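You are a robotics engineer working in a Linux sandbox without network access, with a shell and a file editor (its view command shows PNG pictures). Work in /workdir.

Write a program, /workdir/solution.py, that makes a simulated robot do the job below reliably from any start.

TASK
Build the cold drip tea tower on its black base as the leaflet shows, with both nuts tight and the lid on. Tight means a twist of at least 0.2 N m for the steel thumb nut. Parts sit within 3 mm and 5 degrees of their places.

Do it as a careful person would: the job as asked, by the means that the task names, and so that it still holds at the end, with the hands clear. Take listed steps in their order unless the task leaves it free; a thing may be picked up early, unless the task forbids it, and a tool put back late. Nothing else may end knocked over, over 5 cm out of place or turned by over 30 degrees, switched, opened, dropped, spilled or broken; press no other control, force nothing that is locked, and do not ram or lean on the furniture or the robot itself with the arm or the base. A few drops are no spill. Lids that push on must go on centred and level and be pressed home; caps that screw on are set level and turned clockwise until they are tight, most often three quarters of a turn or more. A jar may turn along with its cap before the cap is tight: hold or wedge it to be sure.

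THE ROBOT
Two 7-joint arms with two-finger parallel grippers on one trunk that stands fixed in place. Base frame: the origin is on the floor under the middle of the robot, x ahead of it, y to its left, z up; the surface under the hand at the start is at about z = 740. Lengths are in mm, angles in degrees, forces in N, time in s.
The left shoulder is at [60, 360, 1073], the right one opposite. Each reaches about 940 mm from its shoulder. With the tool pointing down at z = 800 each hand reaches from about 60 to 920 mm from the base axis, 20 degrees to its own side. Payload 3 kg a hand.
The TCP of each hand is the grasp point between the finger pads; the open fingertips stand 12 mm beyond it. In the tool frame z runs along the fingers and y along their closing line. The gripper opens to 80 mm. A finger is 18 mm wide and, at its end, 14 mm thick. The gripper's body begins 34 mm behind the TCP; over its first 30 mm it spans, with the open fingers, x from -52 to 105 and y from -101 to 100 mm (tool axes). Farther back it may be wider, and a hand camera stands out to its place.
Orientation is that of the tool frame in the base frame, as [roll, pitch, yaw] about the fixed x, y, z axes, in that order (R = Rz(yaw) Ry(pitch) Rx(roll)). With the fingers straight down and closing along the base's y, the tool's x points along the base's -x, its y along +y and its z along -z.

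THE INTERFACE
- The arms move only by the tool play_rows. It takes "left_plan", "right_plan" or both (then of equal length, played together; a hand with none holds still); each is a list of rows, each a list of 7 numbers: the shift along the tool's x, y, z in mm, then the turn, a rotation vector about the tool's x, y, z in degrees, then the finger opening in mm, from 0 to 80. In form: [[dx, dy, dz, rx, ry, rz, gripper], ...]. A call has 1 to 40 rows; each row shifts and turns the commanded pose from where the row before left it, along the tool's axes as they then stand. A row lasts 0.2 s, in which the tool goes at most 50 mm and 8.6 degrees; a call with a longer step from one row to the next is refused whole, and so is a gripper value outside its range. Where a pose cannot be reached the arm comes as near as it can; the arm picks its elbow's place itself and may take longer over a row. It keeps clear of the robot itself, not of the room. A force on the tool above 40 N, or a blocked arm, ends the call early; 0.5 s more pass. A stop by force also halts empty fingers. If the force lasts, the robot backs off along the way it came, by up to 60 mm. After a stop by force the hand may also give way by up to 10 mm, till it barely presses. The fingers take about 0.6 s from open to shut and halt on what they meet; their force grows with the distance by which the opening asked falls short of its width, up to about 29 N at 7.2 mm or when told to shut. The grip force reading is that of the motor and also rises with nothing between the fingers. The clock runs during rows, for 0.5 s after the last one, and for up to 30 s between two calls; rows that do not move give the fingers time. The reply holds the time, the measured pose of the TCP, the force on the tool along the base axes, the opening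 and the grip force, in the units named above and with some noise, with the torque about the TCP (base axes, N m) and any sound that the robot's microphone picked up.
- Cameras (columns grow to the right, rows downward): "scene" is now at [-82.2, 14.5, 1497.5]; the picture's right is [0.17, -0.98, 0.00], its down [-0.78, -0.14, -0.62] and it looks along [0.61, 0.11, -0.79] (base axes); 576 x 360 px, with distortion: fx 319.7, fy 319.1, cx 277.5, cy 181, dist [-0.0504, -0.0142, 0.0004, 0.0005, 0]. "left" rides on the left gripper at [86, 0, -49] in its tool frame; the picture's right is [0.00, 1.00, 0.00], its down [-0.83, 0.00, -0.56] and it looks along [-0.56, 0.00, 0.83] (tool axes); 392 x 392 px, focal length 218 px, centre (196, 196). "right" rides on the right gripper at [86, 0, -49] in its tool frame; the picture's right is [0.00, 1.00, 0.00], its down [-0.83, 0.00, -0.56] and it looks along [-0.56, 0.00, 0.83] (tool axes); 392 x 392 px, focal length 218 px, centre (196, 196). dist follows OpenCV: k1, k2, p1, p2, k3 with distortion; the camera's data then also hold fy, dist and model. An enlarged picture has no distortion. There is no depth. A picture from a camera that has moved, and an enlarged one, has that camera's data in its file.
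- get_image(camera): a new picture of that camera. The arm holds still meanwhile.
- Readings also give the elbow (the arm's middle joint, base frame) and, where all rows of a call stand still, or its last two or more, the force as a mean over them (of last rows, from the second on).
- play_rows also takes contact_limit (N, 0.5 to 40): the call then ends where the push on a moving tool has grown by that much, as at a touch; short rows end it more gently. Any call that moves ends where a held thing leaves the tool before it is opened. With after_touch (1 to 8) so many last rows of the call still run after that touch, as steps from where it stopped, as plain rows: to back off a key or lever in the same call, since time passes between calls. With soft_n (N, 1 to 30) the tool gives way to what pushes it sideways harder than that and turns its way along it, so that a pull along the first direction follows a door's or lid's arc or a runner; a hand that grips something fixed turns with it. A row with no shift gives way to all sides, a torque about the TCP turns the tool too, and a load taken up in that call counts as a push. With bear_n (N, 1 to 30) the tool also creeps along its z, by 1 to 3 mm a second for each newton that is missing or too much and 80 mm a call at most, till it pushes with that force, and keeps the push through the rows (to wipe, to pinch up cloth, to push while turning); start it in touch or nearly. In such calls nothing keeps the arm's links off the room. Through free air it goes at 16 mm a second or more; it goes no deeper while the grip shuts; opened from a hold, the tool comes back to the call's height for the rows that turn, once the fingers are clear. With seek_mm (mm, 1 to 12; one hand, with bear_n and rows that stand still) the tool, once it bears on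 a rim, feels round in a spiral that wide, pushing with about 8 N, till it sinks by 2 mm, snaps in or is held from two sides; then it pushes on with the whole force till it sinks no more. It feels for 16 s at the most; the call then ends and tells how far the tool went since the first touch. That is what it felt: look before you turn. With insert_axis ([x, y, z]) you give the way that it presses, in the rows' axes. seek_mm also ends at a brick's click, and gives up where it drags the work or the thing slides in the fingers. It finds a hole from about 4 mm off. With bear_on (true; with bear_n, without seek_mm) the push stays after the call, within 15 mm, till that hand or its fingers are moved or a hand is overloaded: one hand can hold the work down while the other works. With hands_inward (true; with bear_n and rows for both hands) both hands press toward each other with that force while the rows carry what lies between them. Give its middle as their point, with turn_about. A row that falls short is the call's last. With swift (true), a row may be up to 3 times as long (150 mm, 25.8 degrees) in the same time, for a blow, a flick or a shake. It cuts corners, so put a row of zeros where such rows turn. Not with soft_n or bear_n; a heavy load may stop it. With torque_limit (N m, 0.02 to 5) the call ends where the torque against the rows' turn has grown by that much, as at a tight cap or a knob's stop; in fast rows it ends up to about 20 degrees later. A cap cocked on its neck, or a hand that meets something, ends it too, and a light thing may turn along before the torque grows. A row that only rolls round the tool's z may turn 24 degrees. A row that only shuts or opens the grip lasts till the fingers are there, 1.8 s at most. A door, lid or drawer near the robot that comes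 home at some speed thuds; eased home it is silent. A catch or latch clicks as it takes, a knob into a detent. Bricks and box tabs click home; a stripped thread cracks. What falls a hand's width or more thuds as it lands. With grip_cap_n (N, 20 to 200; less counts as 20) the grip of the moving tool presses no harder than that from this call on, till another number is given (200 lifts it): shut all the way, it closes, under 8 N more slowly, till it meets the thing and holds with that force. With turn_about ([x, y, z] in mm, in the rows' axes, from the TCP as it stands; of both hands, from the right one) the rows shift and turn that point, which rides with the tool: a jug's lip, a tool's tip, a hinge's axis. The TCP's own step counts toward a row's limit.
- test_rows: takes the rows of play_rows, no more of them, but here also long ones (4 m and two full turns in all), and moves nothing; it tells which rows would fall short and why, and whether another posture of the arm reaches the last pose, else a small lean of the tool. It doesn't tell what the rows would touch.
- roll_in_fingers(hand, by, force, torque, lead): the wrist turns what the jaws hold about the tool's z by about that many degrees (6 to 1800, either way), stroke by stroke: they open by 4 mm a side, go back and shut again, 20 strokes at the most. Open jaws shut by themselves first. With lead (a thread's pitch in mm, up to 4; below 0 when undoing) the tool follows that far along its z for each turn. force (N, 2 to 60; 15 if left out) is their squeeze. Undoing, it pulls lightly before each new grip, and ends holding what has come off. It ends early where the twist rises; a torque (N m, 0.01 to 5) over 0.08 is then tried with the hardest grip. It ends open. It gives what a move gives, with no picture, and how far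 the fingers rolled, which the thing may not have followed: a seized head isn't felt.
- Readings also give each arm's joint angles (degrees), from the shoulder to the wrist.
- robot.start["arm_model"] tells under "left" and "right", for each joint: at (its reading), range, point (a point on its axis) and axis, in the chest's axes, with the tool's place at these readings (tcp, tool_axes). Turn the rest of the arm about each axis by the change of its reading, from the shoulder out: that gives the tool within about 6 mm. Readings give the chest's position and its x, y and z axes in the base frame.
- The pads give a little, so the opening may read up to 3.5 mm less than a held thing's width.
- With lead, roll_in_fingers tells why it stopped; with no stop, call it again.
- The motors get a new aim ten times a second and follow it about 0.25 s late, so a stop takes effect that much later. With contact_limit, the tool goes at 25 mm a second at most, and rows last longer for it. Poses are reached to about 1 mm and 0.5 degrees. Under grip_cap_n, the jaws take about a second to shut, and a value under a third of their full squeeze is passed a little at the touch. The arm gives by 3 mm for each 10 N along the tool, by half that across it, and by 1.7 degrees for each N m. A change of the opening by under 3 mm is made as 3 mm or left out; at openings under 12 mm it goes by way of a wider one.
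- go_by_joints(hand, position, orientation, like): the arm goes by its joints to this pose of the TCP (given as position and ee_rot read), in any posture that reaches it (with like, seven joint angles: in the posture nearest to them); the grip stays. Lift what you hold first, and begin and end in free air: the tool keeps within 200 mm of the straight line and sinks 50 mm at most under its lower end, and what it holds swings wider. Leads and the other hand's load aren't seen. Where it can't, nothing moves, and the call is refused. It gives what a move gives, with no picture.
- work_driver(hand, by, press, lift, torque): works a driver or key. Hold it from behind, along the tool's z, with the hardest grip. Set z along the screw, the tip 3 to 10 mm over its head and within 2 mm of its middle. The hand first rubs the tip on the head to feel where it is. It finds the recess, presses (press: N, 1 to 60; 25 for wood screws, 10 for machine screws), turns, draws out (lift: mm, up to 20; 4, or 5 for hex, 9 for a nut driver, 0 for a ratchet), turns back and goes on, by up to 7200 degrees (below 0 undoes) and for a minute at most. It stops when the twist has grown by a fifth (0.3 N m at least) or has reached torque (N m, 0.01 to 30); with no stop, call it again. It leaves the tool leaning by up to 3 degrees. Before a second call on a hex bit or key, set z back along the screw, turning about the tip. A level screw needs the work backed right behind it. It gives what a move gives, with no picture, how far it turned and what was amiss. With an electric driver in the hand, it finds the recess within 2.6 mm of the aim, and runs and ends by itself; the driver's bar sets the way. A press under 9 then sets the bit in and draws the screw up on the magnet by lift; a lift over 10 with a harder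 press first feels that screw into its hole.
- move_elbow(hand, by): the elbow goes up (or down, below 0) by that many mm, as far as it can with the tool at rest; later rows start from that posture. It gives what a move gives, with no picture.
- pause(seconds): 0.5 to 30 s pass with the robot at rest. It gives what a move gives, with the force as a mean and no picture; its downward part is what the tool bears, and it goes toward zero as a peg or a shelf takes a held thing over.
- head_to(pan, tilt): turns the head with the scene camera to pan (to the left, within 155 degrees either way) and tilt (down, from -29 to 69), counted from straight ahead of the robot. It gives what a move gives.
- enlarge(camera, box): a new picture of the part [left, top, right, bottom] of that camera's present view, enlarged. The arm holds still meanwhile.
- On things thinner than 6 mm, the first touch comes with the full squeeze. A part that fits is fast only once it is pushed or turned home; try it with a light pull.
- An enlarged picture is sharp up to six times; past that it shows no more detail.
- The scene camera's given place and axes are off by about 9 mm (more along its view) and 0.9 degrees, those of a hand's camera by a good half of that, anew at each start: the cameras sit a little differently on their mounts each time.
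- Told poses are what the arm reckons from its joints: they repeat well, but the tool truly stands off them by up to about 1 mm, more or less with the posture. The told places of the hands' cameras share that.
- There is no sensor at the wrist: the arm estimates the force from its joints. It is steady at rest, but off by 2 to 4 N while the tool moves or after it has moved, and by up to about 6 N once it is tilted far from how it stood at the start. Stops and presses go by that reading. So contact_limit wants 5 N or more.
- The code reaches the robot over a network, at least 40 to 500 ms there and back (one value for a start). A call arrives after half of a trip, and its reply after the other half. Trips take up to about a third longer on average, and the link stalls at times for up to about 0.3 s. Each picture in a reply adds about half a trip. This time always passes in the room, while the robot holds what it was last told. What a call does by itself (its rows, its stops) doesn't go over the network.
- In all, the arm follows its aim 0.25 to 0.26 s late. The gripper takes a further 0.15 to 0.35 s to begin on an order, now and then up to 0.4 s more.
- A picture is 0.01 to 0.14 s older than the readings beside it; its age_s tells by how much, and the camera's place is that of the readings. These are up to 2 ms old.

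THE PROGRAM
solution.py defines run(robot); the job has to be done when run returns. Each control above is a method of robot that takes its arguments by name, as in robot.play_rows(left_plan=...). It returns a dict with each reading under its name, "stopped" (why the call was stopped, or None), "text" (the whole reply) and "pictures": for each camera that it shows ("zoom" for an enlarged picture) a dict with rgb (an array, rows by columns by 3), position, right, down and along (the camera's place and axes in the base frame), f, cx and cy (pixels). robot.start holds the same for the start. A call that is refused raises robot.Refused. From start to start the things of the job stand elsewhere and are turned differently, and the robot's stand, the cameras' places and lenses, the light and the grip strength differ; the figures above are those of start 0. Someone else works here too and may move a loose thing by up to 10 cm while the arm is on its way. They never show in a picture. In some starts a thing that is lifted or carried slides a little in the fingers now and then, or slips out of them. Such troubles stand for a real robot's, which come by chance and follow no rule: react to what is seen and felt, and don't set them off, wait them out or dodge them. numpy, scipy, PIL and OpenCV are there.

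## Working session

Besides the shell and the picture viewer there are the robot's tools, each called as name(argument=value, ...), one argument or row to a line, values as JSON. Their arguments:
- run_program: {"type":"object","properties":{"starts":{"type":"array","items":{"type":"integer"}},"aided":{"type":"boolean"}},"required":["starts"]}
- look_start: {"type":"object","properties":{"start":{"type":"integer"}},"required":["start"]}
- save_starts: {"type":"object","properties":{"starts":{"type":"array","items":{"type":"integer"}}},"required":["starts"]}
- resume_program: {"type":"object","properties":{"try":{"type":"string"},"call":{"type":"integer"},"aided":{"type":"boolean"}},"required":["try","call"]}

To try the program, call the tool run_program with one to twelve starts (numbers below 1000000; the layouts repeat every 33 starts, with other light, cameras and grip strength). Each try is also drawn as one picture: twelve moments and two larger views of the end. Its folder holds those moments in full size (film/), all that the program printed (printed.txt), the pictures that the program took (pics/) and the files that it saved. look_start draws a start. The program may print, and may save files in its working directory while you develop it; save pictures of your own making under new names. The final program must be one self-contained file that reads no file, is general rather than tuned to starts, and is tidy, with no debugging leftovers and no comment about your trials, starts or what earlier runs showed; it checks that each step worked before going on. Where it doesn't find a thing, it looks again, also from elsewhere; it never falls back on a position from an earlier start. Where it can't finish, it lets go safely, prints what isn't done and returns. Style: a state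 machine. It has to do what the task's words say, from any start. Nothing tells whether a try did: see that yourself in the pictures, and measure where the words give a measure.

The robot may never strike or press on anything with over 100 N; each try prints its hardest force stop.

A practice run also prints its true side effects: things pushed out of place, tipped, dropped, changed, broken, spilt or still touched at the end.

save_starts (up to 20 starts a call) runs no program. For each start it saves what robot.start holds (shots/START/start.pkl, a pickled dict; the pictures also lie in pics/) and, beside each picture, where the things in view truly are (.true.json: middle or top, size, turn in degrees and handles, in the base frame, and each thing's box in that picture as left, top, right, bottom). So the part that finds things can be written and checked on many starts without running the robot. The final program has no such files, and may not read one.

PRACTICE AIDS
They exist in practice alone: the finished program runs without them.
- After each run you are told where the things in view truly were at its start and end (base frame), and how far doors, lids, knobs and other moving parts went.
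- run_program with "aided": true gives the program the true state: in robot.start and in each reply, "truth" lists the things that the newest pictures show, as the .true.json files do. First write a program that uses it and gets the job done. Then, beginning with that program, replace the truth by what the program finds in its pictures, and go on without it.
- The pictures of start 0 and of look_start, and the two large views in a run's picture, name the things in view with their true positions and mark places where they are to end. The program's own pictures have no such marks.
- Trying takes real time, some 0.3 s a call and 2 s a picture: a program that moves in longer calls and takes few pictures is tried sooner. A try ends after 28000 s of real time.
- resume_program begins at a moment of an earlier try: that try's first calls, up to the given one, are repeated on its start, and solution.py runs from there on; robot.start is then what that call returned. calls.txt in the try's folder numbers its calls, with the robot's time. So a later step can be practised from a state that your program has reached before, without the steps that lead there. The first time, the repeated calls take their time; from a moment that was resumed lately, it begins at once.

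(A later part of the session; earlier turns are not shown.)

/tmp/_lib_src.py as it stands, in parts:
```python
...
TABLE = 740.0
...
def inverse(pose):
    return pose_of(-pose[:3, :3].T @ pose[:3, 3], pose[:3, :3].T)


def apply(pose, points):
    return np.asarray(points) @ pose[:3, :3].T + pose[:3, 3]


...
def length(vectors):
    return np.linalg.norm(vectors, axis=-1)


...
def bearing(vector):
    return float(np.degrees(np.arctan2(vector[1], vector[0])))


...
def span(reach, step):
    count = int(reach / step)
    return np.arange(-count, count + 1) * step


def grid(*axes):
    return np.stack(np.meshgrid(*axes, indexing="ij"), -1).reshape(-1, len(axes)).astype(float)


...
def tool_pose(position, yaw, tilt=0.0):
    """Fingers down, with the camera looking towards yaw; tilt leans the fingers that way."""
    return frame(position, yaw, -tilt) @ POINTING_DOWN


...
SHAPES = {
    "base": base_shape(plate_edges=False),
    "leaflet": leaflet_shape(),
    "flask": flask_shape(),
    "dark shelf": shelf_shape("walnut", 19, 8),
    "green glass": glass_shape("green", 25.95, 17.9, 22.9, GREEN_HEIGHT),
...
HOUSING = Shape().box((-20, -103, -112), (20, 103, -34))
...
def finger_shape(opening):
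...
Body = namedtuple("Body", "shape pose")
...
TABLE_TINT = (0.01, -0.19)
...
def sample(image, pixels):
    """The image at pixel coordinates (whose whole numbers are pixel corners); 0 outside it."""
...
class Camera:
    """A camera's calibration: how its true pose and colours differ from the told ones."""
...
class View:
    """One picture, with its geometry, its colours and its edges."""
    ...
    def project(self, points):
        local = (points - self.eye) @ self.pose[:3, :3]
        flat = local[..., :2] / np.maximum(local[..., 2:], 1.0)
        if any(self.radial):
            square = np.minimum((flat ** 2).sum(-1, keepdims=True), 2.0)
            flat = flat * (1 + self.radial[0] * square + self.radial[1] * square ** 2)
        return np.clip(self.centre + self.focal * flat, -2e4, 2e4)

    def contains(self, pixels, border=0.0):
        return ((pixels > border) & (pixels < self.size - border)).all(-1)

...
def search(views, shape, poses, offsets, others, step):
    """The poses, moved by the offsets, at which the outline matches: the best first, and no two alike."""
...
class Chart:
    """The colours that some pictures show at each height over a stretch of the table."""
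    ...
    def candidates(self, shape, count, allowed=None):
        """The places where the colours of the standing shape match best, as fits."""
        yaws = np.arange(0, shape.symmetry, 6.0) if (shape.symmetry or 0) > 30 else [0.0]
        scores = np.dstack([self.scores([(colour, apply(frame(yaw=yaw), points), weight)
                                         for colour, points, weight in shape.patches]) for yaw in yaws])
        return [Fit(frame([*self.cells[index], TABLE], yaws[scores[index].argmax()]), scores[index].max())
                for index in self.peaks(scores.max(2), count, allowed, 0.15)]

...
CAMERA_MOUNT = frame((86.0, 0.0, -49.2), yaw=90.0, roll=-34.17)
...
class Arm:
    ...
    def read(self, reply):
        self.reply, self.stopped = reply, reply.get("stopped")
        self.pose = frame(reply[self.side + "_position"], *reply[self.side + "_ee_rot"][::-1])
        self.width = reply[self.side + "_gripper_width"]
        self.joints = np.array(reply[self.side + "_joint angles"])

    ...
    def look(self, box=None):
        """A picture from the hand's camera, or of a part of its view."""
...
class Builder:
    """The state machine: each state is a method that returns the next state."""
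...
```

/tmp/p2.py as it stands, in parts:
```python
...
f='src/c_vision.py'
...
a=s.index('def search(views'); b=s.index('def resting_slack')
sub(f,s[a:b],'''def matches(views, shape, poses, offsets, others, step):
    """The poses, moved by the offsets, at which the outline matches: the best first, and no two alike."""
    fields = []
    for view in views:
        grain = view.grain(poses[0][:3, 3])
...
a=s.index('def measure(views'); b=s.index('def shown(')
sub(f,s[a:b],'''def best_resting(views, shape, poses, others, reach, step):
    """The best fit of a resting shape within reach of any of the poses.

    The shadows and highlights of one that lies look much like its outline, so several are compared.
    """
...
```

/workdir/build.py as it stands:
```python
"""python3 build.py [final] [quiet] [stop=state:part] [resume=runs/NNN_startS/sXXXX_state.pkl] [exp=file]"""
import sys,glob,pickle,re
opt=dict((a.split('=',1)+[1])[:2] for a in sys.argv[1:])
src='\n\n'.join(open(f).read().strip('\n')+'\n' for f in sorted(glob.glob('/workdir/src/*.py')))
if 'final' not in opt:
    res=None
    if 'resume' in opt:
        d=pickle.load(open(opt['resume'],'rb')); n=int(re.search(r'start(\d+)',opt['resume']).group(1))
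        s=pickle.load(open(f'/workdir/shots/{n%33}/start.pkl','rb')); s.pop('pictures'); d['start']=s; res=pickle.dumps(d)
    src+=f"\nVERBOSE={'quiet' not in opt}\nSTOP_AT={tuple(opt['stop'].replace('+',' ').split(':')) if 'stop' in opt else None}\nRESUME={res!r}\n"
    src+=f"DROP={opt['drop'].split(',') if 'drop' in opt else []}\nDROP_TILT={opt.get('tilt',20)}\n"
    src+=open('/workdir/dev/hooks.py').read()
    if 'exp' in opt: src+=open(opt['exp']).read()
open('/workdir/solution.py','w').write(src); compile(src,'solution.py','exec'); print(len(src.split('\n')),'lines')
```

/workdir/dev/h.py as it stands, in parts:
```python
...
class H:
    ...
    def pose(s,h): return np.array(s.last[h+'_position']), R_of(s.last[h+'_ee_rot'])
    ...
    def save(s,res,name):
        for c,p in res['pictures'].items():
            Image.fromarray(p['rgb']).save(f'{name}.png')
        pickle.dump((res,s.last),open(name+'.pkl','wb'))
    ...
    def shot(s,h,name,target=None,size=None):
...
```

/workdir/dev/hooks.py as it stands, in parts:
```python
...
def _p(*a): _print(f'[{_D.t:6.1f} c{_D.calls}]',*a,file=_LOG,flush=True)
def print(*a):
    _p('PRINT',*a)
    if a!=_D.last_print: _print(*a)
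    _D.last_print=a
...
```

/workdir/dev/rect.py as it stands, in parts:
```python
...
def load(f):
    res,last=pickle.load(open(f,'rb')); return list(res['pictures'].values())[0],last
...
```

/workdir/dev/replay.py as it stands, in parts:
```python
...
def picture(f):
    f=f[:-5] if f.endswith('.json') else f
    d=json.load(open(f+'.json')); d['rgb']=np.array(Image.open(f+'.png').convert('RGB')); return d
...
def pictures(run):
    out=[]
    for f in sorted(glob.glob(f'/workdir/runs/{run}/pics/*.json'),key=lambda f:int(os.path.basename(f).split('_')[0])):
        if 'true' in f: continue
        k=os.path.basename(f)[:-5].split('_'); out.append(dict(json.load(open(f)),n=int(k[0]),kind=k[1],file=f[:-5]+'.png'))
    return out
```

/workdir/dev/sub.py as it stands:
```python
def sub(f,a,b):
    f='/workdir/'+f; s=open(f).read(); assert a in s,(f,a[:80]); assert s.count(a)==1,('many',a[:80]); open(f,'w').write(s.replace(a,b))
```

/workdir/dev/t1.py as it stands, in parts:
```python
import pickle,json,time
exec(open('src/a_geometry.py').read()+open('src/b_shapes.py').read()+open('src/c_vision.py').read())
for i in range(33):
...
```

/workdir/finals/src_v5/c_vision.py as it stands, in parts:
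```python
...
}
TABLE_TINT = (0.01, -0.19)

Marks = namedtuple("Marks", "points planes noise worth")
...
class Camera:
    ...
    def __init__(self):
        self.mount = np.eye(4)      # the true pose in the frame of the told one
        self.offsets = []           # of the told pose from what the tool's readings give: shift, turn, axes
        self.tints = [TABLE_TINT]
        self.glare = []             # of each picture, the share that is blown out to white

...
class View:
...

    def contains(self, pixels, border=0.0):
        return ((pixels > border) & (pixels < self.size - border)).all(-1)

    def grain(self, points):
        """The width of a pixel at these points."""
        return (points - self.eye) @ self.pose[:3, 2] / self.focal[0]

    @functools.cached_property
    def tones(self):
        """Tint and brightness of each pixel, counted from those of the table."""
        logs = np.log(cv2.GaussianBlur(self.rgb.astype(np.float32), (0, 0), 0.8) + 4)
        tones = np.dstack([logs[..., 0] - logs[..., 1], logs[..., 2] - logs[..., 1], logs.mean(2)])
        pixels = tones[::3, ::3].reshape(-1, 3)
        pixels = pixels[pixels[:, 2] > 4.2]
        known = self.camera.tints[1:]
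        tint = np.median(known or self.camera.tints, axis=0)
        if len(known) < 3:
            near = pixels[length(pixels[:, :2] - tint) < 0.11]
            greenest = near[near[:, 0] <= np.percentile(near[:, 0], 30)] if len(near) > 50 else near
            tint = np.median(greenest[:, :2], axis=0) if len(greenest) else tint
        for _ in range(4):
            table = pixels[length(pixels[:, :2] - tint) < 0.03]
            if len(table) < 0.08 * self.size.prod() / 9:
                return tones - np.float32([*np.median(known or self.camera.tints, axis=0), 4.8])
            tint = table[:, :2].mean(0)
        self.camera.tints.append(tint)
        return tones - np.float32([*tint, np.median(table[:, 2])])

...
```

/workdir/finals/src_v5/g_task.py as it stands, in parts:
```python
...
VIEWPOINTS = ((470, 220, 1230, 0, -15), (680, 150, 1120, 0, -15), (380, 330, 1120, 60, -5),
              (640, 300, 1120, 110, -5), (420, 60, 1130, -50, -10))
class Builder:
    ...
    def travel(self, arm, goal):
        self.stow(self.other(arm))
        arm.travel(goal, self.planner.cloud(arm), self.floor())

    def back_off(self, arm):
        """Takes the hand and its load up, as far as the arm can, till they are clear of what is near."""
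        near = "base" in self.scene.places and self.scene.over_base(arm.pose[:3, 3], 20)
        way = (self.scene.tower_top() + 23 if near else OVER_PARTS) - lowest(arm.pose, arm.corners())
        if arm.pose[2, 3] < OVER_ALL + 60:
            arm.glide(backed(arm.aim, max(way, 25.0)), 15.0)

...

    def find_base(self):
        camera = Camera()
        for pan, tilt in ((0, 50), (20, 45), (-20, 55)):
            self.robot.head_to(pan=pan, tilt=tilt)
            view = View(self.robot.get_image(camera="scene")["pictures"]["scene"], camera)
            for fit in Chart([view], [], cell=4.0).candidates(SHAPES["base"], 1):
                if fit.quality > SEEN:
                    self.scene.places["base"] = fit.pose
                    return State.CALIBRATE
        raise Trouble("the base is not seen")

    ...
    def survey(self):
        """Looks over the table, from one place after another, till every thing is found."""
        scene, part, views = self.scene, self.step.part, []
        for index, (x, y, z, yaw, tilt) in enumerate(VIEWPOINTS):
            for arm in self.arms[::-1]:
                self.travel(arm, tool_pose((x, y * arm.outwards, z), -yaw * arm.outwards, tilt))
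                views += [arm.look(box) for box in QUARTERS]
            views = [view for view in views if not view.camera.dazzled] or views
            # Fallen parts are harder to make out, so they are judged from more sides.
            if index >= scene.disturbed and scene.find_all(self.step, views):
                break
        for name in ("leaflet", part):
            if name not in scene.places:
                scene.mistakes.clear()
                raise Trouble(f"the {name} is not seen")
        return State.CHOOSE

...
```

run_program(
  starts=[176,177,178,179,180,181,182,183,184,185,186,187],
)

```text
start 176: the program ran to its end; ended at 1186 s after 451 calls; force stops 0; side effects: none; picture: runs/050_start176/film.png
truly, at the start (base frame, mm): tea tower base middle [496.0, 153.0, 852.0], turned -58.0 degrees; amber tea flask middle [680.0, -149.0, 773.0], turned -26.0 degrees; green leaf glass middle [853.0, 93.0, 778.0], turned -17.0 degrees; blue water glass middle [275.0, 203.0, 786.0], turned -106.0 degrees; dark lower shelf middle [500.0, -153.0, 747.0], turned 107.0 degrees; pale upper shelf middle [700.0, 57.0, 747.0], turned 59.0 degrees; leaf sieve middle [422.0, -4.0, 769.0], turned -136.0 degrees; wooden tower lid middle [297.0, -27.0, 756.0], turned -84.0 degrees; steel thumb nut middle [743.0, -66.0, 748.0], turned -90.0 degrees; steel thumb nut middle [684.0, 190.0, 748.0], turned 111.0 degrees; tea tower leaflet middle [623.0, 377.0, 873.0], turned 1.0 degrees
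truly, at the end (base frame, mm): tea tower base middle [496.0, 153.0, 852.0], turned -58.0 degrees; amber tea flask middle [496.0, 152.0, 797.0], turned 53.0 degrees; green leaf glass middle [496.0, 153.0, 874.0], turned 81.0 degrees; blue water glass middle [496.0, 152.0, 974.0], turned -116.0 degrees; dark lower shelf middle [496.0, 153.0, 851.0], turned 122.0 degrees; pale upper shelf middle [497.0, 153.0, 943.0], turned 122.0 degrees; wooden tower lid middle [496.0, 153.0, 1028.0], turned -64.0 degrees; steel thumb nut middle [462.0, 207.0, 958.0], turned -143.0 degrees; steel thumb nut middle [530.0, 98.0, 958.0], turned 119.0 degrees
The tower is built.

start 177: the program ran to its end; ended at 1298 s after 513 calls; force stops 0; side effects: none; picture: runs/050_start177/film.png
truly, at the start (base frame, mm): tea tower base middle [562.0, 14.0, 852.0], turned 125.0 degrees; amber tea flask middle [800.0, -165.0, 773.0], turned -91.0 degrees; green leaf glass middle [815.0, -73.0, 778.0], turned 85.0 degrees; blue water glass middle [411.0, 175.0, 786.0], turned 75.0 degrees; dark lower shelf middle [713.0, 2.0, 747.0], turned 89.0 degrees; pale upper shelf middle [794.0, 143.0, 747.0], turned 9.0 degrees; leaf sieve middle [648.0, 169.0, 769.0], turned -129.0 degrees; wooden tower lid middle [698.0, -173.0, 756.0], turned 160.0 degrees; steel thumb nut middle [601.0, -169.0, 748.0], turned -61.0 degrees; steel thumb nut middle [430.0, -3.0, 748.0], turned 103.0 degrees; tea tower leaflet middle [745.0, 326.0, 873.0], turned -2.0 degrees
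truly, at the end (base frame, mm): tea tower base middle [562.0, 13.0, 852.0], turned 125.0 degrees; amber tea flask middle [562.0, 14.0, 797.0], turned -51.0 degrees; green leaf glass middle [563.0, 15.0, 874.0], turned -73.0 degrees; blue water glass middle [563.0, 13.0, 974.0], turned -161.0 degrees; dark lower shelf middle [562.0, 15.0, 851.0], turned 125.0 degrees; pale upper shelf middle [563.0, 13.0, 943.0], turned -55.0 degrees; leaf sieve middle [564.0, 14.0, 892.0], turned -145.0 degrees; wooden tower lid middle [563.0, 14.0, 1028.0], turned 4.0 degrees; steel thumb nut middle [526.0, 66.0, 958.0], turned 120.0 degrees; steel thumb nut middle [599.0, -39.0, 958.0], turned -153.0 degrees
The tower is built.

start 178: the program ran to its end; ended at 1244 s after 491 calls; force stops 0; side effects: none; picture: runs/050_start178/film.png
truly, at the start (base frame, mm): tea tower base middle [480.0, -19.0, 852.0], turned -16.0 degrees; amber tea flask middle [857.0, 88.0, 773.0], turned -132.0 degrees; green leaf glass middle [894.0, -103.0, 778.0], turned 104.0 degrees; blue water glass middle [520.0, 115.0, 786.0], turned -15.0 degrees; dark lower shelf middle [643.0, -2.0, 747.0], turned 92.0 degrees; pale upper shelf middle [766.0, -182.0, 747.0], turned 86.0 degrees; leaf sieve middle [398.0, 191.0, 769.0], turned -112.0 degrees; wooden tower lid middle [438.0, -164.0, 756.0], turned -23.0 degrees; steel thumb nut middle [291.0, -66.0, 748.0], turned 76.0 degrees; steel thumb nut middle [624.0, -194.0, 748.0], turned -151.0 degrees; tea tower leaflet middle [656.0, 287.0, 873.0], turned 0.0 degrees
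truly, at the end (base frame, mm): tea tower base middle [480.0, -19.0, 852.0], turned -16.0 degrees; amber tea flask middle [479.0, -18.0, 797.0], turned 123.0 degrees; green leaf glass middle [479.0, -19.0, 874.0], turned -80.0 degrees; blue water glass middle [480.0, -19.0, 974.0], turned -96.0 degrees; dark lower shelf middle [479.0, -19.0, 851.0], turned 164.0 degrees; pale upper shelf middle [480.0, -19.0, 943.0], turned 164.0 degrees; leaf sieve middle [478.0, -18.0, 892.0], turned -94.0 degrees; wooden tower lid middle [480.0, -18.0, 1028.0], turned 20.0 degrees; steel thumb nut middle [541.0, -36.0, 958.0], turned -128.0 degrees; steel thumb nut middle [418.0, -1.0, 958.0], turned 73.0 degrees
The tower is built.

start 179: the program ran to its end; ended at 1253 s after 506 calls; force stops 0; side effects: none; picture: runs/050_start179/film.png
truly, at the start (base frame, mm): tea tower base middle [471.0, 47.0, 852.0], turned -15.0 degrees; amber tea flask middle [824.0, -122.0, 773.0], turned -158.0 degrees; green leaf glass middle [865.0, 44.0, 778.0], turned 46.0 degrees; blue water glass middle [637.0, 227.0, 786.0], turned 35.0 degrees; dark lower shelf middle [662.0, 82.0, 747.0], turned 90.0 degrees; pale upper shelf middle [742.0, 82.0, 747.0], turned -91.0 degrees; leaf sieve middle [294.0, 7.0, 769.0], turned -129.0 degrees; wooden tower lid middle [295.0, 289.0, 756.0], turned 96.0 degrees; steel thumb nut middle [651.0, -59.0, 748.0], turned -141.0 degrees; steel thumb nut middle [448.0, 165.0, 748.0], turned -11.0 degrees; tea tower leaflet middle [647.0, 398.0, 873.0], turned -2.0 degrees
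truly, at the end (base frame, mm): tea tower base middle [471.0, 47.0, 852.0], turned -14.0 degrees; amber tea flask middle [471.0, 47.0, 797.0], turned 140.0 degrees; green leaf glass middle [471.0, 47.0, 874.0], turned 20.0 degrees; blue water glass middle [472.0, 46.0, 974.0], turned 165.0 degrees; dark lower shelf middle [471.0, 46.0, 851.0], turned -14.0 degrees; pale upper shelf middle [472.0, 47.0, 943.0], turned 166.0 degrees; leaf sieve middle [472.0, 48.0, 892.0], turned -77.0 degrees; wooden tower lid middle [472.0, 47.0, 1028.0], turned 40.0 degrees; steel thumb nut middle [409.0, 62.0, 958.0], turned 121.0 degrees; steel thumb nut middle [533.0, 31.0, 958.0], turned 63.0 degrees
The tower is built.

start 180: the program ran to its end; ended at 1238 s after 536 calls; force stops 0; side effects: none; picture: runs/050_start180/film.png
truly, at the start (base frame, mm): tea tower base middle [481.0, -99.0, 852.0], turned 2.0 degrees; amber tea flask middle [754.0, -192.0, 773.0], turned 160.0 degrees; green leaf glass middle [822.0, -85.0, 778.0], turned 87.0 degrees; blue water glass middle [350.0, -261.0, 786.0], turned 169.0 degrees; dark lower shelf middle [658.0, -95.0, 747.0], turned 82.0 degrees; pale upper shelf middle [720.0, -337.0, 747.0], turned -174.0 degrees; leaf sieve middle [500.0, 29.0, 769.0], turned 133.0 degrees; wooden tower lid middle [327.0, -43.0, 756.0], turned -48.0 degrees; steel thumb nut middle [517.0, -197.0, 748.0], turned 43.0 degrees; steel thumb nut middle [506.0, -320.0, 748.0], turned 87.0 degrees; tea tower leaflet middle [672.0, 185.0, 873.0], turned -3.0 degrees
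truly, at the end (base frame, mm): tea tower base middle [481.0, -99.0, 852.0], turned 3.0 degrees; amber tea flask middle [481.0, -99.0, 797.0], turned 90.0 degrees; green leaf glass middle [481.0, -99.0, 874.0], turned 109.0 degrees; blue water glass middle [482.0, -99.0, 974.0], turned 160.0 degrees; dark lower shelf middle [482.0, -100.0, 851.0], turned -177.0 degrees; pale upper shelf middle [481.0, -99.0, 943.0], turned -177.0 degrees; wooden tower lid middle [482.0, -99.0, 1028.0], turned 94.0 degrees; steel thumb nut middle [545.0, -96.0, 958.0], turned -24.0 degrees; steel thumb nut middle [417.0, -102.0, 958.0], turned 127.0 degrees
lift, flask: the part has left the fingers
The tower is built.

start 181: the program ran to its end; ended at 1070 s after 377 calls; force stops 0; side effects: none; picture: runs/050_start181/film.png
truly, at the start (base frame, mm): tea tower base middle [508.0, 85.0, 852.0], turned 1.0 degrees; amber tea flask middle [749.0, 19.0, 773.0], turned -79.0 degrees; green leaf glass middle [820.0, 141.0, 778.0], turned -180.0 degrees; blue water glass middle [348.0, 149.0, 786.0], turned 132.0 degrees; dark lower shelf middle [496.0, -132.0, 747.0], turned -94.0 degrees; pale upper shelf middle [812.0, -154.0, 747.0], turned -164.0 degrees; leaf sieve middle [450.0, 186.0, 769.0], turned 95.0 degrees; wooden tower lid middle [235.0, 12.0, 756.0], turned 151.0 degrees; steel thumb nut middle [617.0, -187.0, 748.0], turned 18.0 degrees; steel thumb nut middle [402.0, 253.0, 748.0], turned -69.0 degrees; tea tower leaflet middle [725.0, 383.0, 873.0], turned -9.0 degrees
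truly, at the end (base frame, mm): tea tower base middle [507.0, 85.0, 852.0], turned 1.0 degrees; amber tea flask middle [508.0, 85.0, 797.0], turned -144.0 degrees; green leaf glass middle [507.0, 84.0, 874.0], turned -94.0 degrees; blue water glass middle [507.0, 85.0, 974.0], turned 127.0 degrees; dark lower shelf middle [507.0, 85.0, 851.0], turned 1.0 degrees; pale upper shelf middle [507.0, 85.0, 943.0], turned -179.0 degrees; leaf sieve middle [507.0, 84.0, 892.0], turned 165.0 degrees; wooden tower lid middle [507.0, 85.0, 1028.0], turned -29.0 degrees; steel thumb nut middle [571.0, 86.0, 958.0], turned -137.0 degrees; steel thumb nut middle [443.0, 84.0, 958.0], turned -94.0 degrees
The tower is built.

start 182: the program ran to its end; ended at 1580 s after 714 calls; force stops 0; side effects: none; picture: runs/050_start182/film.png
truly, at the start (base frame, mm): tea tower base middle [450.0, 6.0, 852.0], turned -165.0 degrees; amber tea flask middle [889.0, -251.0, 773.0], turned 49.0 degrees; green leaf glass middle [798.0, -62.0, 778.0], turned -34.0 degrees; blue water glass middle [378.0, -162.0, 786.0], turned -177.0 degrees; dark lower shelf middle [799.0, 77.0, 747.0], turned -171.0 degrees; pale upper shelf middle [716.0, -187.0, 747.0], turned 172.0 degrees; leaf sieve middle [291.0, -11.0, 769.0], turned -60.0 degrees; wooden tower lid middle [287.0, -170.0, 756.0], turned 95.0 degrees; steel thumb nut middle [306.0, 200.0, 748.0], turned 164.0 degrees; steel thumb nut middle [449.0, -117.0, 748.0], turned 178.0 degrees; tea tower leaflet middle [599.0, 310.0, 873.0], turned 0.0 degrees
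truly, at the end (base frame, mm): tea tower base middle [449.0, 7.0, 852.0], turned -165.0 degrees; amber tea flask middle [450.0, 7.0, 797.0], turned -113.0 degrees; green leaf glass middle [449.0, 6.0, 874.0], turned -7.0 degrees; blue water glass middle [449.0, 7.0, 974.0], turned 66.0 degrees; dark lower shelf middle [449.0, 7.0, 851.0], turned 15.0 degrees; pale upper shelf middle [449.0, 6.0, 943.0], turned 16.0 degrees; wooden tower lid middle [450.0, 7.0, 1028.0], turned 38.0 degrees; steel thumb nut middle [388.0, -10.0, 958.0], turned -69.0 degrees; steel thumb nut middle [511.0, 24.0, 958.0], turned -94.0 degrees
lift, flask: the part has left the fingers
lift, lid: the part has left the fingers
carry, lid: the part has left the fingers
lift, lid: the part has left the fingers
lift, lid: the part has left the fingers
The tower is built.

start 183: the program ran to its end; ended at 994 s after 414 calls; force stops 0; side effects: none; picture: runs/050_start183/film.png
truly, at the start (base frame, mm): tea tower base middle [560.0, 62.0, 852.0], turned -4.0 degrees; amber tea flask middle [721.0, -143.0, 773.0], turned 46.0 degrees; green leaf glass middle [756.0, 90.0, 778.0], turned 21.0 degrees; blue water glass middle [393.0, -106.0, 786.0], turned -17.0 degrees; dark lower shelf middle [539.0, -148.0, 747.0], turned -161.0 degrees; pale upper shelf middle [854.0, -19.0, 747.0], turned -163.0 degrees; leaf sieve middle [750.0, 194.0, 769.0], turned -168.0 degrees; wooden tower lid middle [613.0, 223.0, 756.0], turned 112.0 degrees; steel thumb nut middle [386.0, 213.0, 748.0], turned -135.0 degrees; steel thumb nut middle [425.0, 133.0, 748.0], turned -101.0 degrees; tea tower leaflet middle [804.0, 388.0, 873.0], turned -4.0 degrees
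truly, at the end (base frame, mm): tea tower base middle [560.0, 63.0, 852.0], turned -4.0 degrees; amber tea flask middle [560.0, 63.0, 797.0], turned -180.0 degrees; green leaf glass middle [560.0, 63.0, 874.0], turned 179.0 degrees; blue water glass middle [559.0, 62.0, 974.0], turned -20.0 degrees; dark lower shelf middle [559.0, 63.0, 851.0], turned 176.0 degrees; pale upper shelf middle [559.0, 62.0, 943.0], turned -4.0 degrees; wooden tower lid middle [560.0, 63.0, 1028.0], turned 134.0 degrees; steel thumb nut middle [624.0, 59.0, 958.0], turned -175.0 degrees; steel thumb nut middle [496.0, 67.0, 958.0], turned -97.0 degrees
The tower is built.

start 184: the program ran to its end; ended at 78 s after 68 calls; force stops 0; side effects: none; picture: runs/050_start184/film.png
truly, at the start (base frame, mm): tea tower base middle [484.0, -45.0, 852.0], turned 0.0 degrees; amber tea flask middle [506.0, 82.0, 773.0], turned 166.0 degrees; green leaf glass middle [782.0, 40.0, 778.0], turned -14.0 degrees; blue water glass middle [469.0, -203.0, 786.0], turned 151.0 degrees; dark lower shelf middle [632.0, -190.0, 747.0], turned -83.0 degrees; pale upper shelf middle [816.0, -178.0, 747.0], turned 112.0 degrees; leaf sieve middle [316.0, 172.0, 769.0], turned -42.0 degrees; wooden tower lid middle [315.0, 8.0, 756.0], turned -4.0 degrees; steel thumb nut middle [540.0, -224.0, 748.0], turned -87.0 degrees; steel thumb nut middle [327.0, -88.0, 748.0], turned 85.0 degrees; tea tower leaflet middle [679.0, 297.0, 873.0], turned 1.0 degrees
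truly, at the end (base frame, mm): tea tower base middle [484.0, -45.0, 852.0], turned 0.0 degrees; amber tea flask middle [506.0, 82.0, 773.0], turned 166.0 degrees; green leaf glass middle [782.0, 40.0, 778.0], turned -14.0 degrees; blue water glass middle [469.0, -203.0, 786.0], turned 151.0 degrees; dark lower shelf middle [632.0, -190.0, 747.0], turned -83.0 degrees; pale upper shelf middle [816.0, -178.0, 747.0], turned 112.0 degrees; leaf sieve middle [316.0, 172.0, 769.0], turned -42.0 degrees; wooden tower lid middle [315.0, 8.0, 756.0], turned -4.0 degrees; steel thumb nut middle [540.0, -224.0, 748.0], turned -87.0 degrees; steel thumb nut middle [327.0, -88.0, 748.0], turned 85.0 degrees
find_base, flask: the base is not seen
find_base, flask: the base is not seen
find_base, flask: the base is not seen
find_base, flask: the base is not seen
find_base, flask: the base is not seen
find_base, flask: the base is not seen
find_base, flask: the base is not seen
find_base, flask: the base is not seen
find_base, flask: the base is not seen
find_base, flask: the base is not seen
Not done; these are not in the tower: flask, dark shelf, green glass, sieve, pale shelf, first nut, second nut, blue glass, lid.

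start 185: the program ran to its end; ended at 1527 s after 720 calls; force stops 0; side effects: none; picture: runs/050_start185/film.png
truly, at the start (base frame, mm): tea tower base middle [407.0, -220.0, 852.0], turned 110.0 degrees; amber tea flask middle [750.0, 20.0, 773.0], turned -113.0 degrees; green leaf glass middle [920.0, -168.0, 778.0], turned -5.0 degrees; blue water glass middle [540.0, 18.0, 786.0], turned 66.0 degrees; dark lower shelf middle [631.0, -36.0, 747.0], turned -95.0 degrees; pale upper shelf middle [779.0, 144.0, 747.0], turned -5.0 degrees; leaf sieve middle [452.0, 82.0, 769.0], turned -86.0 degrees; wooden tower lid middle [634.0, -190.0, 756.0], turned -122.0 degrees; steel thumb nut middle [394.0, 104.0, 748.0], turned 123.0 degrees; steel thumb nut middle [568.0, 141.0, 748.0], turned -168.0 degrees; tea tower leaflet middle [630.0, 301.0, 873.0], turned 0.0 degrees
truly, at the end (base frame, mm): tea tower base middle [407.0, -219.0, 852.0], turned 111.0 degrees; amber tea flask middle [407.0, -219.0, 797.0], turned -78.0 degrees; green leaf glass middle [407.0, -219.0, 874.0], turned 28.0 degrees; blue water glass middle [407.0, -219.0, 974.0], turned -160.0 degrees; dark lower shelf middle [407.0, -219.0, 851.0], turned -69.0 degrees; pale upper shelf middle [407.0, -220.0, 943.0], turned -70.0 degrees; leaf sieve middle [406.0, -218.0, 892.0], turned 139.0 degrees; wooden tower lid middle [407.0, -219.0, 1028.0], turned 108.0 degrees; steel thumb nut middle [384.0, -159.0, 958.0], turned -95.0 degrees; steel thumb nut middle [430.0, -279.0, 958.0], turned 146.0 degrees
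lift, flask: the part has left the fingers
lift, dark shelf: the part has left the fingers
lift, pale shelf: the part has left the fingers
lift, second nut: the part has left the fingers
approach, second nut: the left arm has no free way
The tower is built.

start 186: the program ran to its end; ended at 1111 s after 444 calls; force stops 0; side effects: none; picture: runs/050_start186/film.png
truly, at the start (base frame, mm): tea tower base middle [395.0, -22.0, 852.0], turned -92.0 degrees; amber tea flask middle [897.0, 182.0, 773.0], turned -78.0 degrees; green leaf glass middle [829.0, 90.0, 778.0], turned 103.0 degrees; blue water glass middle [344.0, 163.0, 786.0], turned -63.0 degrees; dark lower shelf middle [779.0, -141.0, 747.0], turned 174.0 degrees; pale upper shelf middle [741.0, 110.0, 747.0], turned 84.0 degrees; leaf sieve middle [537.0, 79.0, 769.0], turned 63.0 degrees; wooden tower lid middle [536.0, 205.0, 756.0], turned -24.0 degrees; steel thumb nut middle [337.0, 257.0, 748.0], turned 85.0 degrees; steel thumb nut middle [612.0, 156.0, 748.0], turned 24.0 degrees; tea tower leaflet middle [730.0, 382.0, 873.0], turned 3.0 degrees
truly, at the end (base frame, mm): tea tower base middle [395.0, -22.0, 852.0], turned -91.0 degrees; amber tea flask middle [395.0, -22.0, 797.0], turned 4.0 degrees; green leaf glass middle [394.0, -23.0, 874.0], turned -168.0 degrees; blue water glass middle [395.0, -22.0, 974.0], turned -77.0 degrees; dark lower shelf middle [395.0, -22.0, 851.0], turned -91.0 degrees; pale upper shelf middle [395.0, -22.0, 943.0], turned 88.0 degrees; leaf sieve middle [395.0, -23.0, 892.0], turned -129.0 degrees; wooden tower lid middle [395.0, -22.0, 1028.0], turned -145.0 degrees; steel thumb nut middle [393.0, -86.0, 958.0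], turned -4.0 degrees; steel thumb nut middle [396.0, 42.0, 958.0], turned 2.0 degrees
The tower is built.

start 187: the program ran to its end; ended at 1413 s after 505 calls; force stops 0; side effects: none; picture: runs/050_start187/film.png
truly, at the start (base frame, mm): tea tower base middle [496.0, 72.0, 852.0], turned -1.0 degrees; amber tea flask middle [803.0, 218.0, 773.0], turned -138.0 degrees; green leaf glass middle [889.0, 48.0, 778.0], turned -13.0 degrees; blue water glass middle [319.0, 203.0, 786.0], turned -175.0 degrees; dark lower shelf middle [686.0, 139.0, 747.0], turned -103.0 degrees; pale upper shelf middle [802.0, -17.0, 747.0], turned 98.0 degrees; leaf sieve middle [547.0, -66.0, 769.0], turned -136.0 degrees; wooden tower lid middle [563.0, 212.0, 756.0], turned 100.0 degrees; steel thumb nut middle [673.0, 11.0, 748.0], turned 167.0 degrees; steel thumb nut middle [299.0, 69.0, 748.0], turned -97.0 degrees; tea tower leaflet middle [707.0, 395.0, 873.0], turned -1.0 degrees
truly, at the end (base frame, mm): tea tower base middle [496.0, 72.0, 852.0], turned -1.0 degrees; green leaf glass middle [496.0, 72.0, 874.0], turned -14.0 degrees; blue water glass middle [496.0, 71.0, 974.0], turned 71.0 degrees; dark lower shelf middle [496.0, 72.0, 851.0], turned 179.0 degrees; pale upper shelf middle [496.0, 71.0, 943.0], turned -1.0 degrees; wooden tower lid middle [497.0, 71.0, 1028.0], turned -112.0 degrees; steel thumb nut middle [560.0, 71.0, 958.0], turned 72.0 degrees; steel thumb nut middle [432.0, 72.0, 958.0], turned -173.0 degrees
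The tower is built.
```

```bash
cd /workdir && export OMP_NUM_THREADS=1 && ls runs/050_start184/pics | head -12 && cat > dev/t52.py <<'EOF'
exec(open('/workdir/dev/replay.py').read())
P=[p for p in pictures('050_start184') if p['kind']=='scene']
base=shot(184)[1]['base']; ims=[]
cam=Camera()
for p in P[1:4]:
    v=View(picture(p['file'][:-4]),cam)
    fits=Chart([v],[],cell=4.0).candidates(SHAPES['base'],3)
    print(p['n'],[(f.pose[:2,3],round(bearing(f.pose[:3,0])),round(float(f.quality),2)) for f in fits],cam.tints[-1])
    for colour,points,w in SHAPES['base'].patches:
        px=v.project(apply(base,points)); print('  ',colour,w,sample(v.colour(colour),px).mean().round(2),np.median(sample(v.tones,px),axis=0))
    ims+=[v.rgb,np.uint8(np.dstack([v.colour('black'),v.colour('table'),v.colour('brass')])*255)]
from PIL import Image
W=np.vstack([np.hstack(ims[i:i+2]) for i in (0,2,4)]); Image.fromarray(W).save('/workdir/v/a.png')
EOF
python3 dev/t52.py
```

```text
000_left.json
000_left.png
000_right.json
000_right.png
000_scene.json
000_scene.png
012_scene.json
012_scene.png
014_scene.json
014_scene.png
016_scene.json
016_scene.png
12 [(array([ 522., -148.]), 72, 0.33), (array([ 482., -288.]), 72, 0.33), (array([ 430., -292.]), 42, 0.33)] (0.01, -0.19)
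   black 0.6 0.01 [ 0.25 -0.04 -0.78]
   brass 0.4 0.17 [ 0.32 -0.32 -0.83]
   black -0.5 0.0 [ 0.16 -0.1  -0.25]
14 [(array([ 534., -160.]), 60, 0.33), (array([ 490., -308.]), 78, 0.33), (array([ 746., -220.]), 0, 0.33)] (0.01, -0.19)
   black 0.6 0.01 [ 0.25 -0.04 -0.8 ]
   brass 0.4 0.14 [ 0.33 -0.37 -0.83]
   black -0.5 0.0 [ 0.17 -0.1  -0.23]
16 [(array([ 482., -284.]), 72, 0.34), (array([ 442., -276.]), 42, 0.33), (array([ 454., -304.]), 54, 0.33)] (0.01, -0.19)
   black 0.6 0.01 [ 0.25 -0.04 -0.77]
   brass 0.4 0.16 [ 0.31 -0.3  -0.86]
   black -0.5 0.0 [ 0.17 -0.1  -0.28]
```

View /workdir/v/a.png

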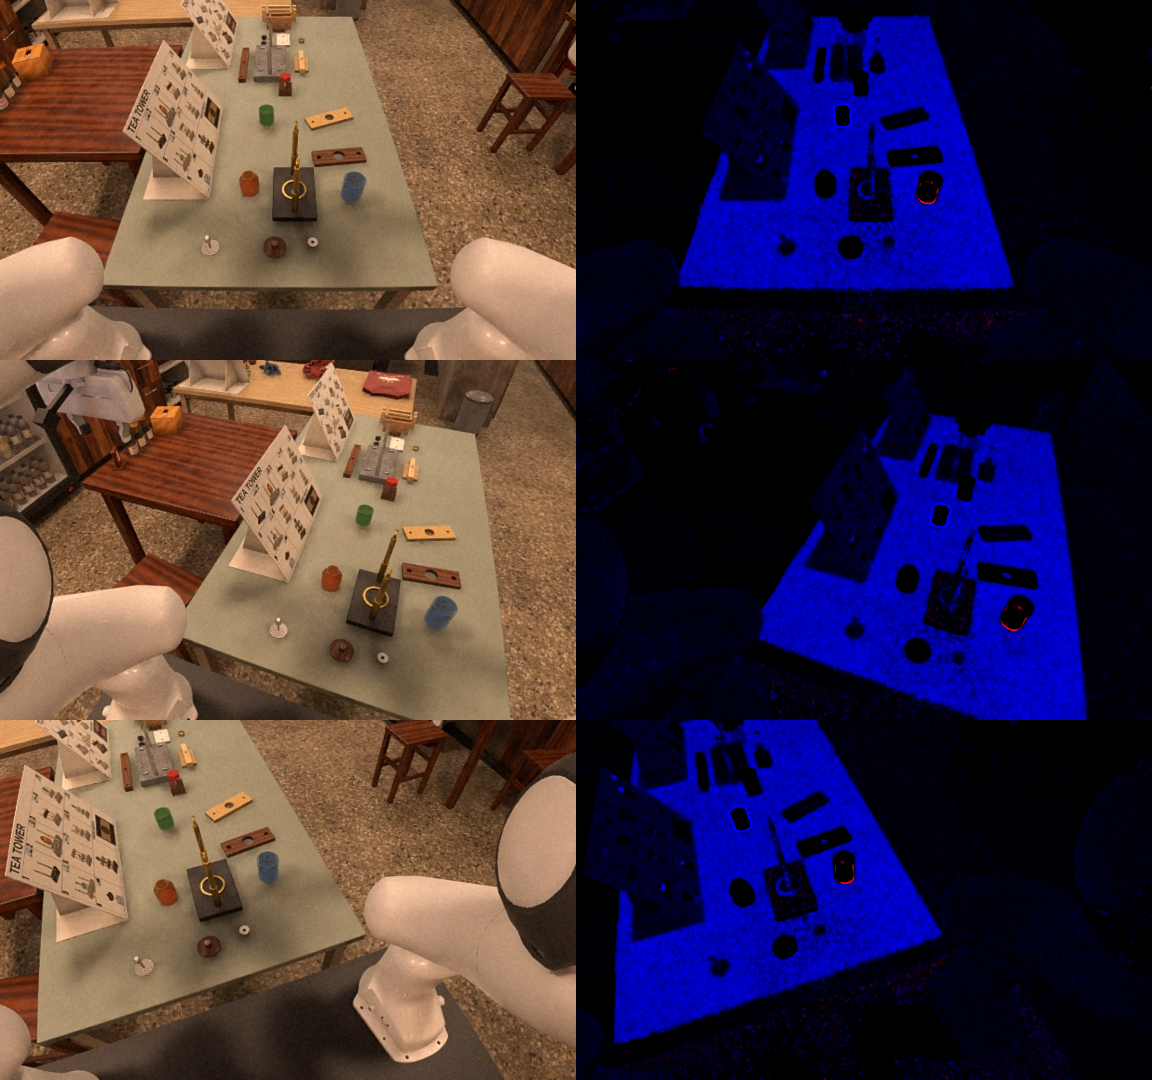

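```bash
cd /workdir && export OMP_NUM_THREADS=1 && ls shots | wc -l && ls shots | tr '\n' ' ' | cut -c1-900; cat > dev/t53.py <<'EOF'
"table tint of each camera at the start of every run / shot"
exec(open('/workdir/dev/replay.py').read())
import re
seen={}
for d in sorted(glob.glob('/workdir/runs/*_start*'))+sorted(glob.glob('/workdir/shots/*')):
    n=int(re.search(r'(\d+)$',d).group(1))
    if n not in seen and os.path.exists(d+'/pics/000_scene.png') and os.path.exists(d+'/pics/000_left.json'):
        if 'runs' in d and abs(json.load(open(d+'/pics/000_scene.json'))['position'][2]-1497)>80: continue
        seen[n]=d
R=[]
pts=grid(np.arange(300,850,6),np.arange(-200,200,6),[TABLE])
for n,d in seen.items():
    for k,c in enumerate(('scene','left','right')):
        v=View(picture(f'{d}/pics/000_{c}'),Camera())
        logs=np.log(cv2.GaussianBlur(v.rgb.astype(np.float32),(0,0),0.8)+4)
        tones=np.dstack([logs[...,0]-logs[...,1],logs[...,2]-logs[...,1],logs.mean(2)])
        px=v.project(pts); px=px[v.contains(px,2)]
        if len(px)<600: continue
        t=sample(tones,px); cnt=(length(t[::7,None,:2]-t[None,::7,:2])<0.03).sum(1); m=t[::7][cnt.argmax(),:2]
        s=t[length(t[:,:2]-m)<0.03]; R.append([n,k,*s[:,:2].mean(0),np.median(s[:,2]),len(s)/len(t),np.mean(v.rgb>=250)])
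R=np.array(R); np.save('/workdir/v/tints.npy',R); print(len(seen),len(R))
for k in range(3):
    r=R[R[:,1]==k]; print(k,len(r)); print(np.percentile(r[:,2:],[0,1,5,50,95,99,100],axis=0))
    d=length(r[:,2:4]-TABLE_TINT); o=np.argsort(-d)[:6]; print([(int(r[i,0]),round(d[i],2)) for i in o])
EOF
python3 dev/t53.py
```

```text
152
0 1 10 11 12 13 14 15 16 17 18 19 2 20 21 22 23 24 25 26 27 28 29 3 30 31 32 4 5 5000 5001 5002 5003 5004 5005 5006 5007 5008 5009 5010 5011 5012 5013 5014 5015 5016 5017 5018 5019 5020 5021 5022 5023 5024 5025 5026 5027 5028 5029 5030 5031 5032 5033 5034 5035 5036 5037 5038 5039 5040 5041 5042 5043 5044 5045 5046 5047 5048 5049 5050 5051 5052 5053 5054 5055 5056 5057 5058 5059 5060 5061 5062 5063 5064 5065 5066 5067 5068 5069 5070 5071 5072 5073 5074 5075 5076 5077 5078 5079 5080 5081 5082 5083 5084 5085 5086 5087 5088 5089 5090 5091 5092 5093 5094 5095 5096 5097 5098 5099 6 62 7 71 73 74 75 76 77 78 8 80 82 86 87 88 9 91 93 94 95 96 97 
243 729
0 243
[[-0.07 -0.29  4.63  0.38  0.  ]
 [-0.05 -0.25  4.66  0.42  0.  ]
 [-0.03 -0.22  4.73  0.54  0.  ]
 [ 0.01 -0.19  4.86  0.67  0.  ]
 [ 0.04 -0.15  5.    0.76  0.  ]
 [ 0.08 -0.14  5.08  0.82  0.01]
 [ 0.17 -0.1   5.15  0.85  0.02]]
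[(184, np.float64(0.18)), (5082, np.float64(0.12)), (5039, np.float64(0.1)), (130, np.float64(0.09)), (5003, np.float64(0.08)), (5097, np.float64(0.08))]
1 243
[[-0.11 -0.27  4.52  0.34  0.  ]
 [-0.09 -0.24  4.62  0.37  0.  ]
 [-0.05 -0.22  4.67  0.44  0.  ]
 [ 0.01 -0.19  4.85  0.62  0.  ]
 [ 0.05 -0.15  5.04  0.78  0.  ]
 [ 0.08 -0.12  5.11  0.82  0.01]
 [ 0.14 -0.09  5.24  0.83  0.03]]
[(5098, np.float64(0.15)), (5095, np.float64(0.15)), (19, np.float64(0.12)), (182, np.float64(0.12)), (181, np.float64(0.11)), (62, np.float64(0.11))]
2 243
[[-0.1  -0.27  4.49  0.44  0.  ]
 [-0.06 -0.23  4.58  0.49  0.  ]
 [-0.03 -0.22  4.73  0.53  0.  ]
 [ 0.01 -0.18  4.89  0.71  0.  ]
 [ 0.05 -0.14  5.07  0.83  0.  ]
 [ 0.09 -0.12  5.13  0.87  0.01]
 [ 0.14 -0.    5.55  0.89  0.64]]
[(95, np.float64(0.19)), (184, np.float64(0.16)), (19, np.float64(0.16)), (31, np.float64(0.1)), (163, np.float64(0.1)), (3, np.float64(0.1))]
```

```bash
cd /workdir && export OMP_NUM_THREADS=1 && cat > /tmp/e3.py <<'EOF'
exec(open('/workdir/dev/sub.py').read())
sub('src/c_vision.py','''        self.tints = [TABLE_TINT]
''','''        self.tints = []             # the table's, in each picture that shows enough of it
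''')
sub('src/c_vision.py','''TABLE_TINT = (0.01, -0.19)
''','''TABLE_TINT = (0.01, -0.19)  # as a camera without a colour cast shows it
''')
sub('src/c_vision.py','''    @functools.cached_property
    def tones(self):
''','''    def main_tint(self, tones):
        """The commonest tint of the bright pixels that look towards the middle of the table."""
        pixels = self.project(grid(np.arange(300, 850, 15), span(200, 15), [TABLE]))
        found = sample(tones, pixels[self.contains(pixels, 2)])
        tints = np.vstack([TABLE_TINT, found[found[:, 2] > 4.2, :2]])
        return tints[(length(tints[:, None] - tints) < 0.03).sum(1).argmax()]

    @functools.cached_property
    def tones(self):
''')
sub('src/c_vision.py','''        known = self.camera.tints[1:]
        tint = np.median(known or self.camera.tints, axis=0)
        if len(known) < 3:
''','''        known = self.camera.tints
        tint = usual = np.median(known, axis=0) if known else self.main_tint(tones)
        if len(known) < 3:
''')
sub('src/c_vision.py','''                return tones - np.float32([*np.median(known or self.camera.tints, axis=0), 4.8])
            tint = table[:, :2].mean(0)
        self.camera.tints.append(tint)
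''','''                return tones - np.float32([*usual, 4.8])
            tint = table[:, :2].mean(0)
        known.append(tint)
''')
sub('src/g_task.py','''    def find_base(self):
        camera = Camera()
        for pan, tilt in ((0, 50), (20, 45), (-20, 55)):
            self.robot.head_to(pan=pan, tilt=tilt)
            view = View(self.robot.get_image(camera="scene")["pictures"]["scene"], camera)
            for fit in Chart([view], [], cell=4.0).candidates(SHAPES["base"], 1):
''','''    def overviews(self):
        """Pictures of the table, one after another: first from the head, then from the hands."""
        camera = Camera()
        for pan, tilt in ((0, 50), (20, 45), (-20, 55)):
            self.robot.head_to(pan=pan, tilt=tilt)
            yield View(self.robot.get_image(camera="scene")["pictures"]["scene"], camera)
        for viewpoint, arm in itertools.product(VIEWPOINTS, self.arms):
            self.take_viewpoint(arm, *viewpoint)
            yield arm.look()

    def find_base(self):
        for view in self.overviews():
            for fit in Chart([view], [], cell=4.0).candidates(SHAPES["base"], 1):
''')
sub('src/g_task.py','''    def back_off(self, arm):
''','''    def take_viewpoint(self, arm, x, y, z, yaw, tilt):
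        self.travel(arm, tool_pose((x, y * arm.outwards, z), -yaw * arm.outwards, tilt))

    def back_off(self, arm):
''')
sub('src/g_task.py','''        for index, (x, y, z, yaw, tilt) in enumerate(VIEWPOINTS):
            for arm in self.arms[::-1]:
                self.travel(arm, tool_pose((x, y * arm.outwards, z), -yaw * arm.outwards, tilt))
''','''        for index, viewpoint in enumerate(VIEWPOINTS):
            for arm in self.arms[::-1]:
                self.take_viewpoint(arm, *viewpoint)
''')
EOF
python3 /tmp/e3.py && awk 'length>110' src/*.py; cat > dev/t54.py <<'EOF'
"first white balance and base finding on the first pictures of every run made with the present opening sequence"
exec(open('/workdir/dev/replay.py').read())
import re
T=np.load('/workdir/v/tints.npy'); ref={(int(r[0]),int(r[1])):r[2:4] for r in T}
seen={}
for d in sorted(os.listdir('/workdir/runs')):
    n=int(re.search(r'(\d+)$',d).group(1))
    if int(d[:3])>=24 and n not in seen and os.path.exists(f'/workdir/runs/{d}/pics/000_left.json') and len(os.listdir(f'/workdir/runs/{d}/pics'))>40: seen[n]=d
E=[];Q=[]
for n,d in seen.items():
    P=[p for p in pictures(d) if p['n']>0]; base=shot(n)[1]['base']
    for k,c in enumerate(('scene','left','right')):
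        p=next((p for p in P if p['kind']==c),None)
        if p is None or (n,k) not in ref: continue
        cam=Camera(); v=View(picture(p['file'][:-4]),cam)
        if k: v.riders=[Body(s,inverse(CAMERA_MOUNT)) for s in (HOUSING,finger_shape(80))]
        f=Chart([v],[],cell=4.0).candidates(SHAPES['base'],1)
        e=length(cam.tints[0]-ref[n,k]) if cam.tints else 9; q=f[0].quality if f else 0; off=length((f[0].pose-base)[:2,3]) if f else 999
        E.append(e); Q.append((k,q))
        if e>0.025 or q<0.6 or off>30: print(d,c,f'tint err {e:.3f} q {q:.2f} off {off:.0f}',flush=True)
Q=np.array(Q); print(len(seen),np.percentile(E,[50,90,99]),[np.percentile(Q[Q[:,0]==k,1],[0,5,50]) for k in range(3)])
EOF
timeout 560 python3 dev/t54.py
```

```text
033_start95 left tint err 0.029 q 0.86 off 5
033_start95 right tint err 0.002 q 0.40 off 395
034_start110 scene tint err 0.004 q 0.80 off 31
035_start113 right tint err 0.027 q 0.86 off 5
036_start118 right tint err 0.029 q 0.86 off 2
036_start125 scene tint err 0.000 q 0.79 off 35
039_start130 left tint err 0.026 q 0.84 off 4
039_start130 right tint err 0.025 q 0.87 off 4
040_start148 left tint err 0.031 q 0.84 off 10
040_start148 right tint err 0.030 q 0.86 off 4
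049_start164 scene tint err 0.003 q 0.84 off 31
049_start169 scene tint err 0.008 q 0.81 off 30
050_start178 left tint err 0.027 q 0.85 off 13
050_start178 right tint err 0.026 q 0.85 off 4
050_start180 scene tint err 0.002 q 0.79 off 33
050_start182 right tint err 0.030 q 0.85 off 7
92 [0.01 0.02 0.03] [array([0.73, 0.77, 0.82]), array([0.67, 0.76, 0.83]), array([0.4 , 0.8 , 0.84])]
```

```bash
cd /workdir && export OMP_NUM_THREADS=1 && cat > dev/t55.py <<'EOF'
"extreme cameras among the saved starts"
exec(open('/workdir/dev/replay.py').read())
R=[]
for d in sorted(glob.glob('/workdir/shots/*')):
    n=int(os.path.basename(d))
    if n<5000: continue
    for k,c in enumerate(('scene','left','right')):
        cam=Camera(); v=View(picture(f'{d}/pics/000_{c}'),cam); t=v.tones; m=cv2.erode(np.uint8(v.colour('table')>0.5),np.ones((7,7)))>0
        g=v.rgb.astype(np.float32).mean(2); hp=g-cv2.GaussianBlur(g,(0,0),1.5)
        noise=1.48*np.median(abs(hp[m])) if m.any() else -1
        e1=np.percentile(abs(g-cv2.GaussianBlur(g,(0,0),1.0)),99.5)/np.percentile(abs(g-cv2.GaussianBlur(g,(0,0),3.0)),99.5)
        R.append([n,k,length(cam.tints[0]-TABLE_TINT) if cam.tints else 9,np.median(g[m]) if m.any() else -1,noise,e1,cam.glare[0],m.mean()])
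R=np.array(R); H=R[R[:,1]>0]
for name,col,sign in (('cast',2,-1),('dark',3,1),('bright',3,-1),('noise',4,-1),('blur',5,1),('glare',6,-1),('tableshare',7,1)):
    o=np.argsort(sign*H[:,col])[:5]; print(name,'median',np.median(H[:,col]).round(2),[(int(H[i,0]),'slr'[int(H[i,1])],round(float(H[i,col]),2)) for i in o])
EOF
python3 dev/t55.py; cat > /tmp/exp_hands.py <<'EOF'

_ov=Builder.overviews
def _hands_only(b):
    for i,v in enumerate(_ov(b)):
        if i>=3+2: _p('overview',i); yield v
Builder.overviews=_hands_only
EOF
python3 build.py quiet exp=/tmp/exp_hands.py stop=choose:flask
```

```text
cast median 0.03 [(5098, 'l', 0.16), (5095, 'l', 0.14), (5097, 'l', 0.1), (5017, 'r', 0.08), (5016, 'l', 0.08)]
dark median 132.67 [(5035, 'l', 107.0), (5008, 'l', 107.67), (5062, 'r', 109.33), (5030, 'r', 110.67), (5021, 'l', 112.33)]
bright median 132.67 [(5053, 'r', 178.67), (5010, 'l', 170.33), (5066, 'r', 168.0), (5051, 'r', 166.33), (5089, 'r', 165.0)]
noise median 1.04 [(5087, 'r', 2.14), (5037, 'l', 2.14), (5000, 'l', 2.08), (5051, 'r', 2.07), (5027, 'r', 2.06)]
blur median 0.54 [(5046, 'r', 0.33), (5044, 'r', 0.33), (5065, 'l', 0.33), (5096, 'l', 0.34), (5035, 'l', 0.34)]
glare median 0.0 [(5053, 'l', 0.01), (5053, 'r', 0.01), (5010, 'r', 0.01), (5031, 'l', 0.0), (5029, 'r', 0.0)]
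tableshare median 0.36 [(5095, 'l', 0.14), (5021, 'l', 0.18), (5062, 'l', 0.19), (5027, 'r', 0.19), (5088, 'l', 0.19)]
2698 lines
```

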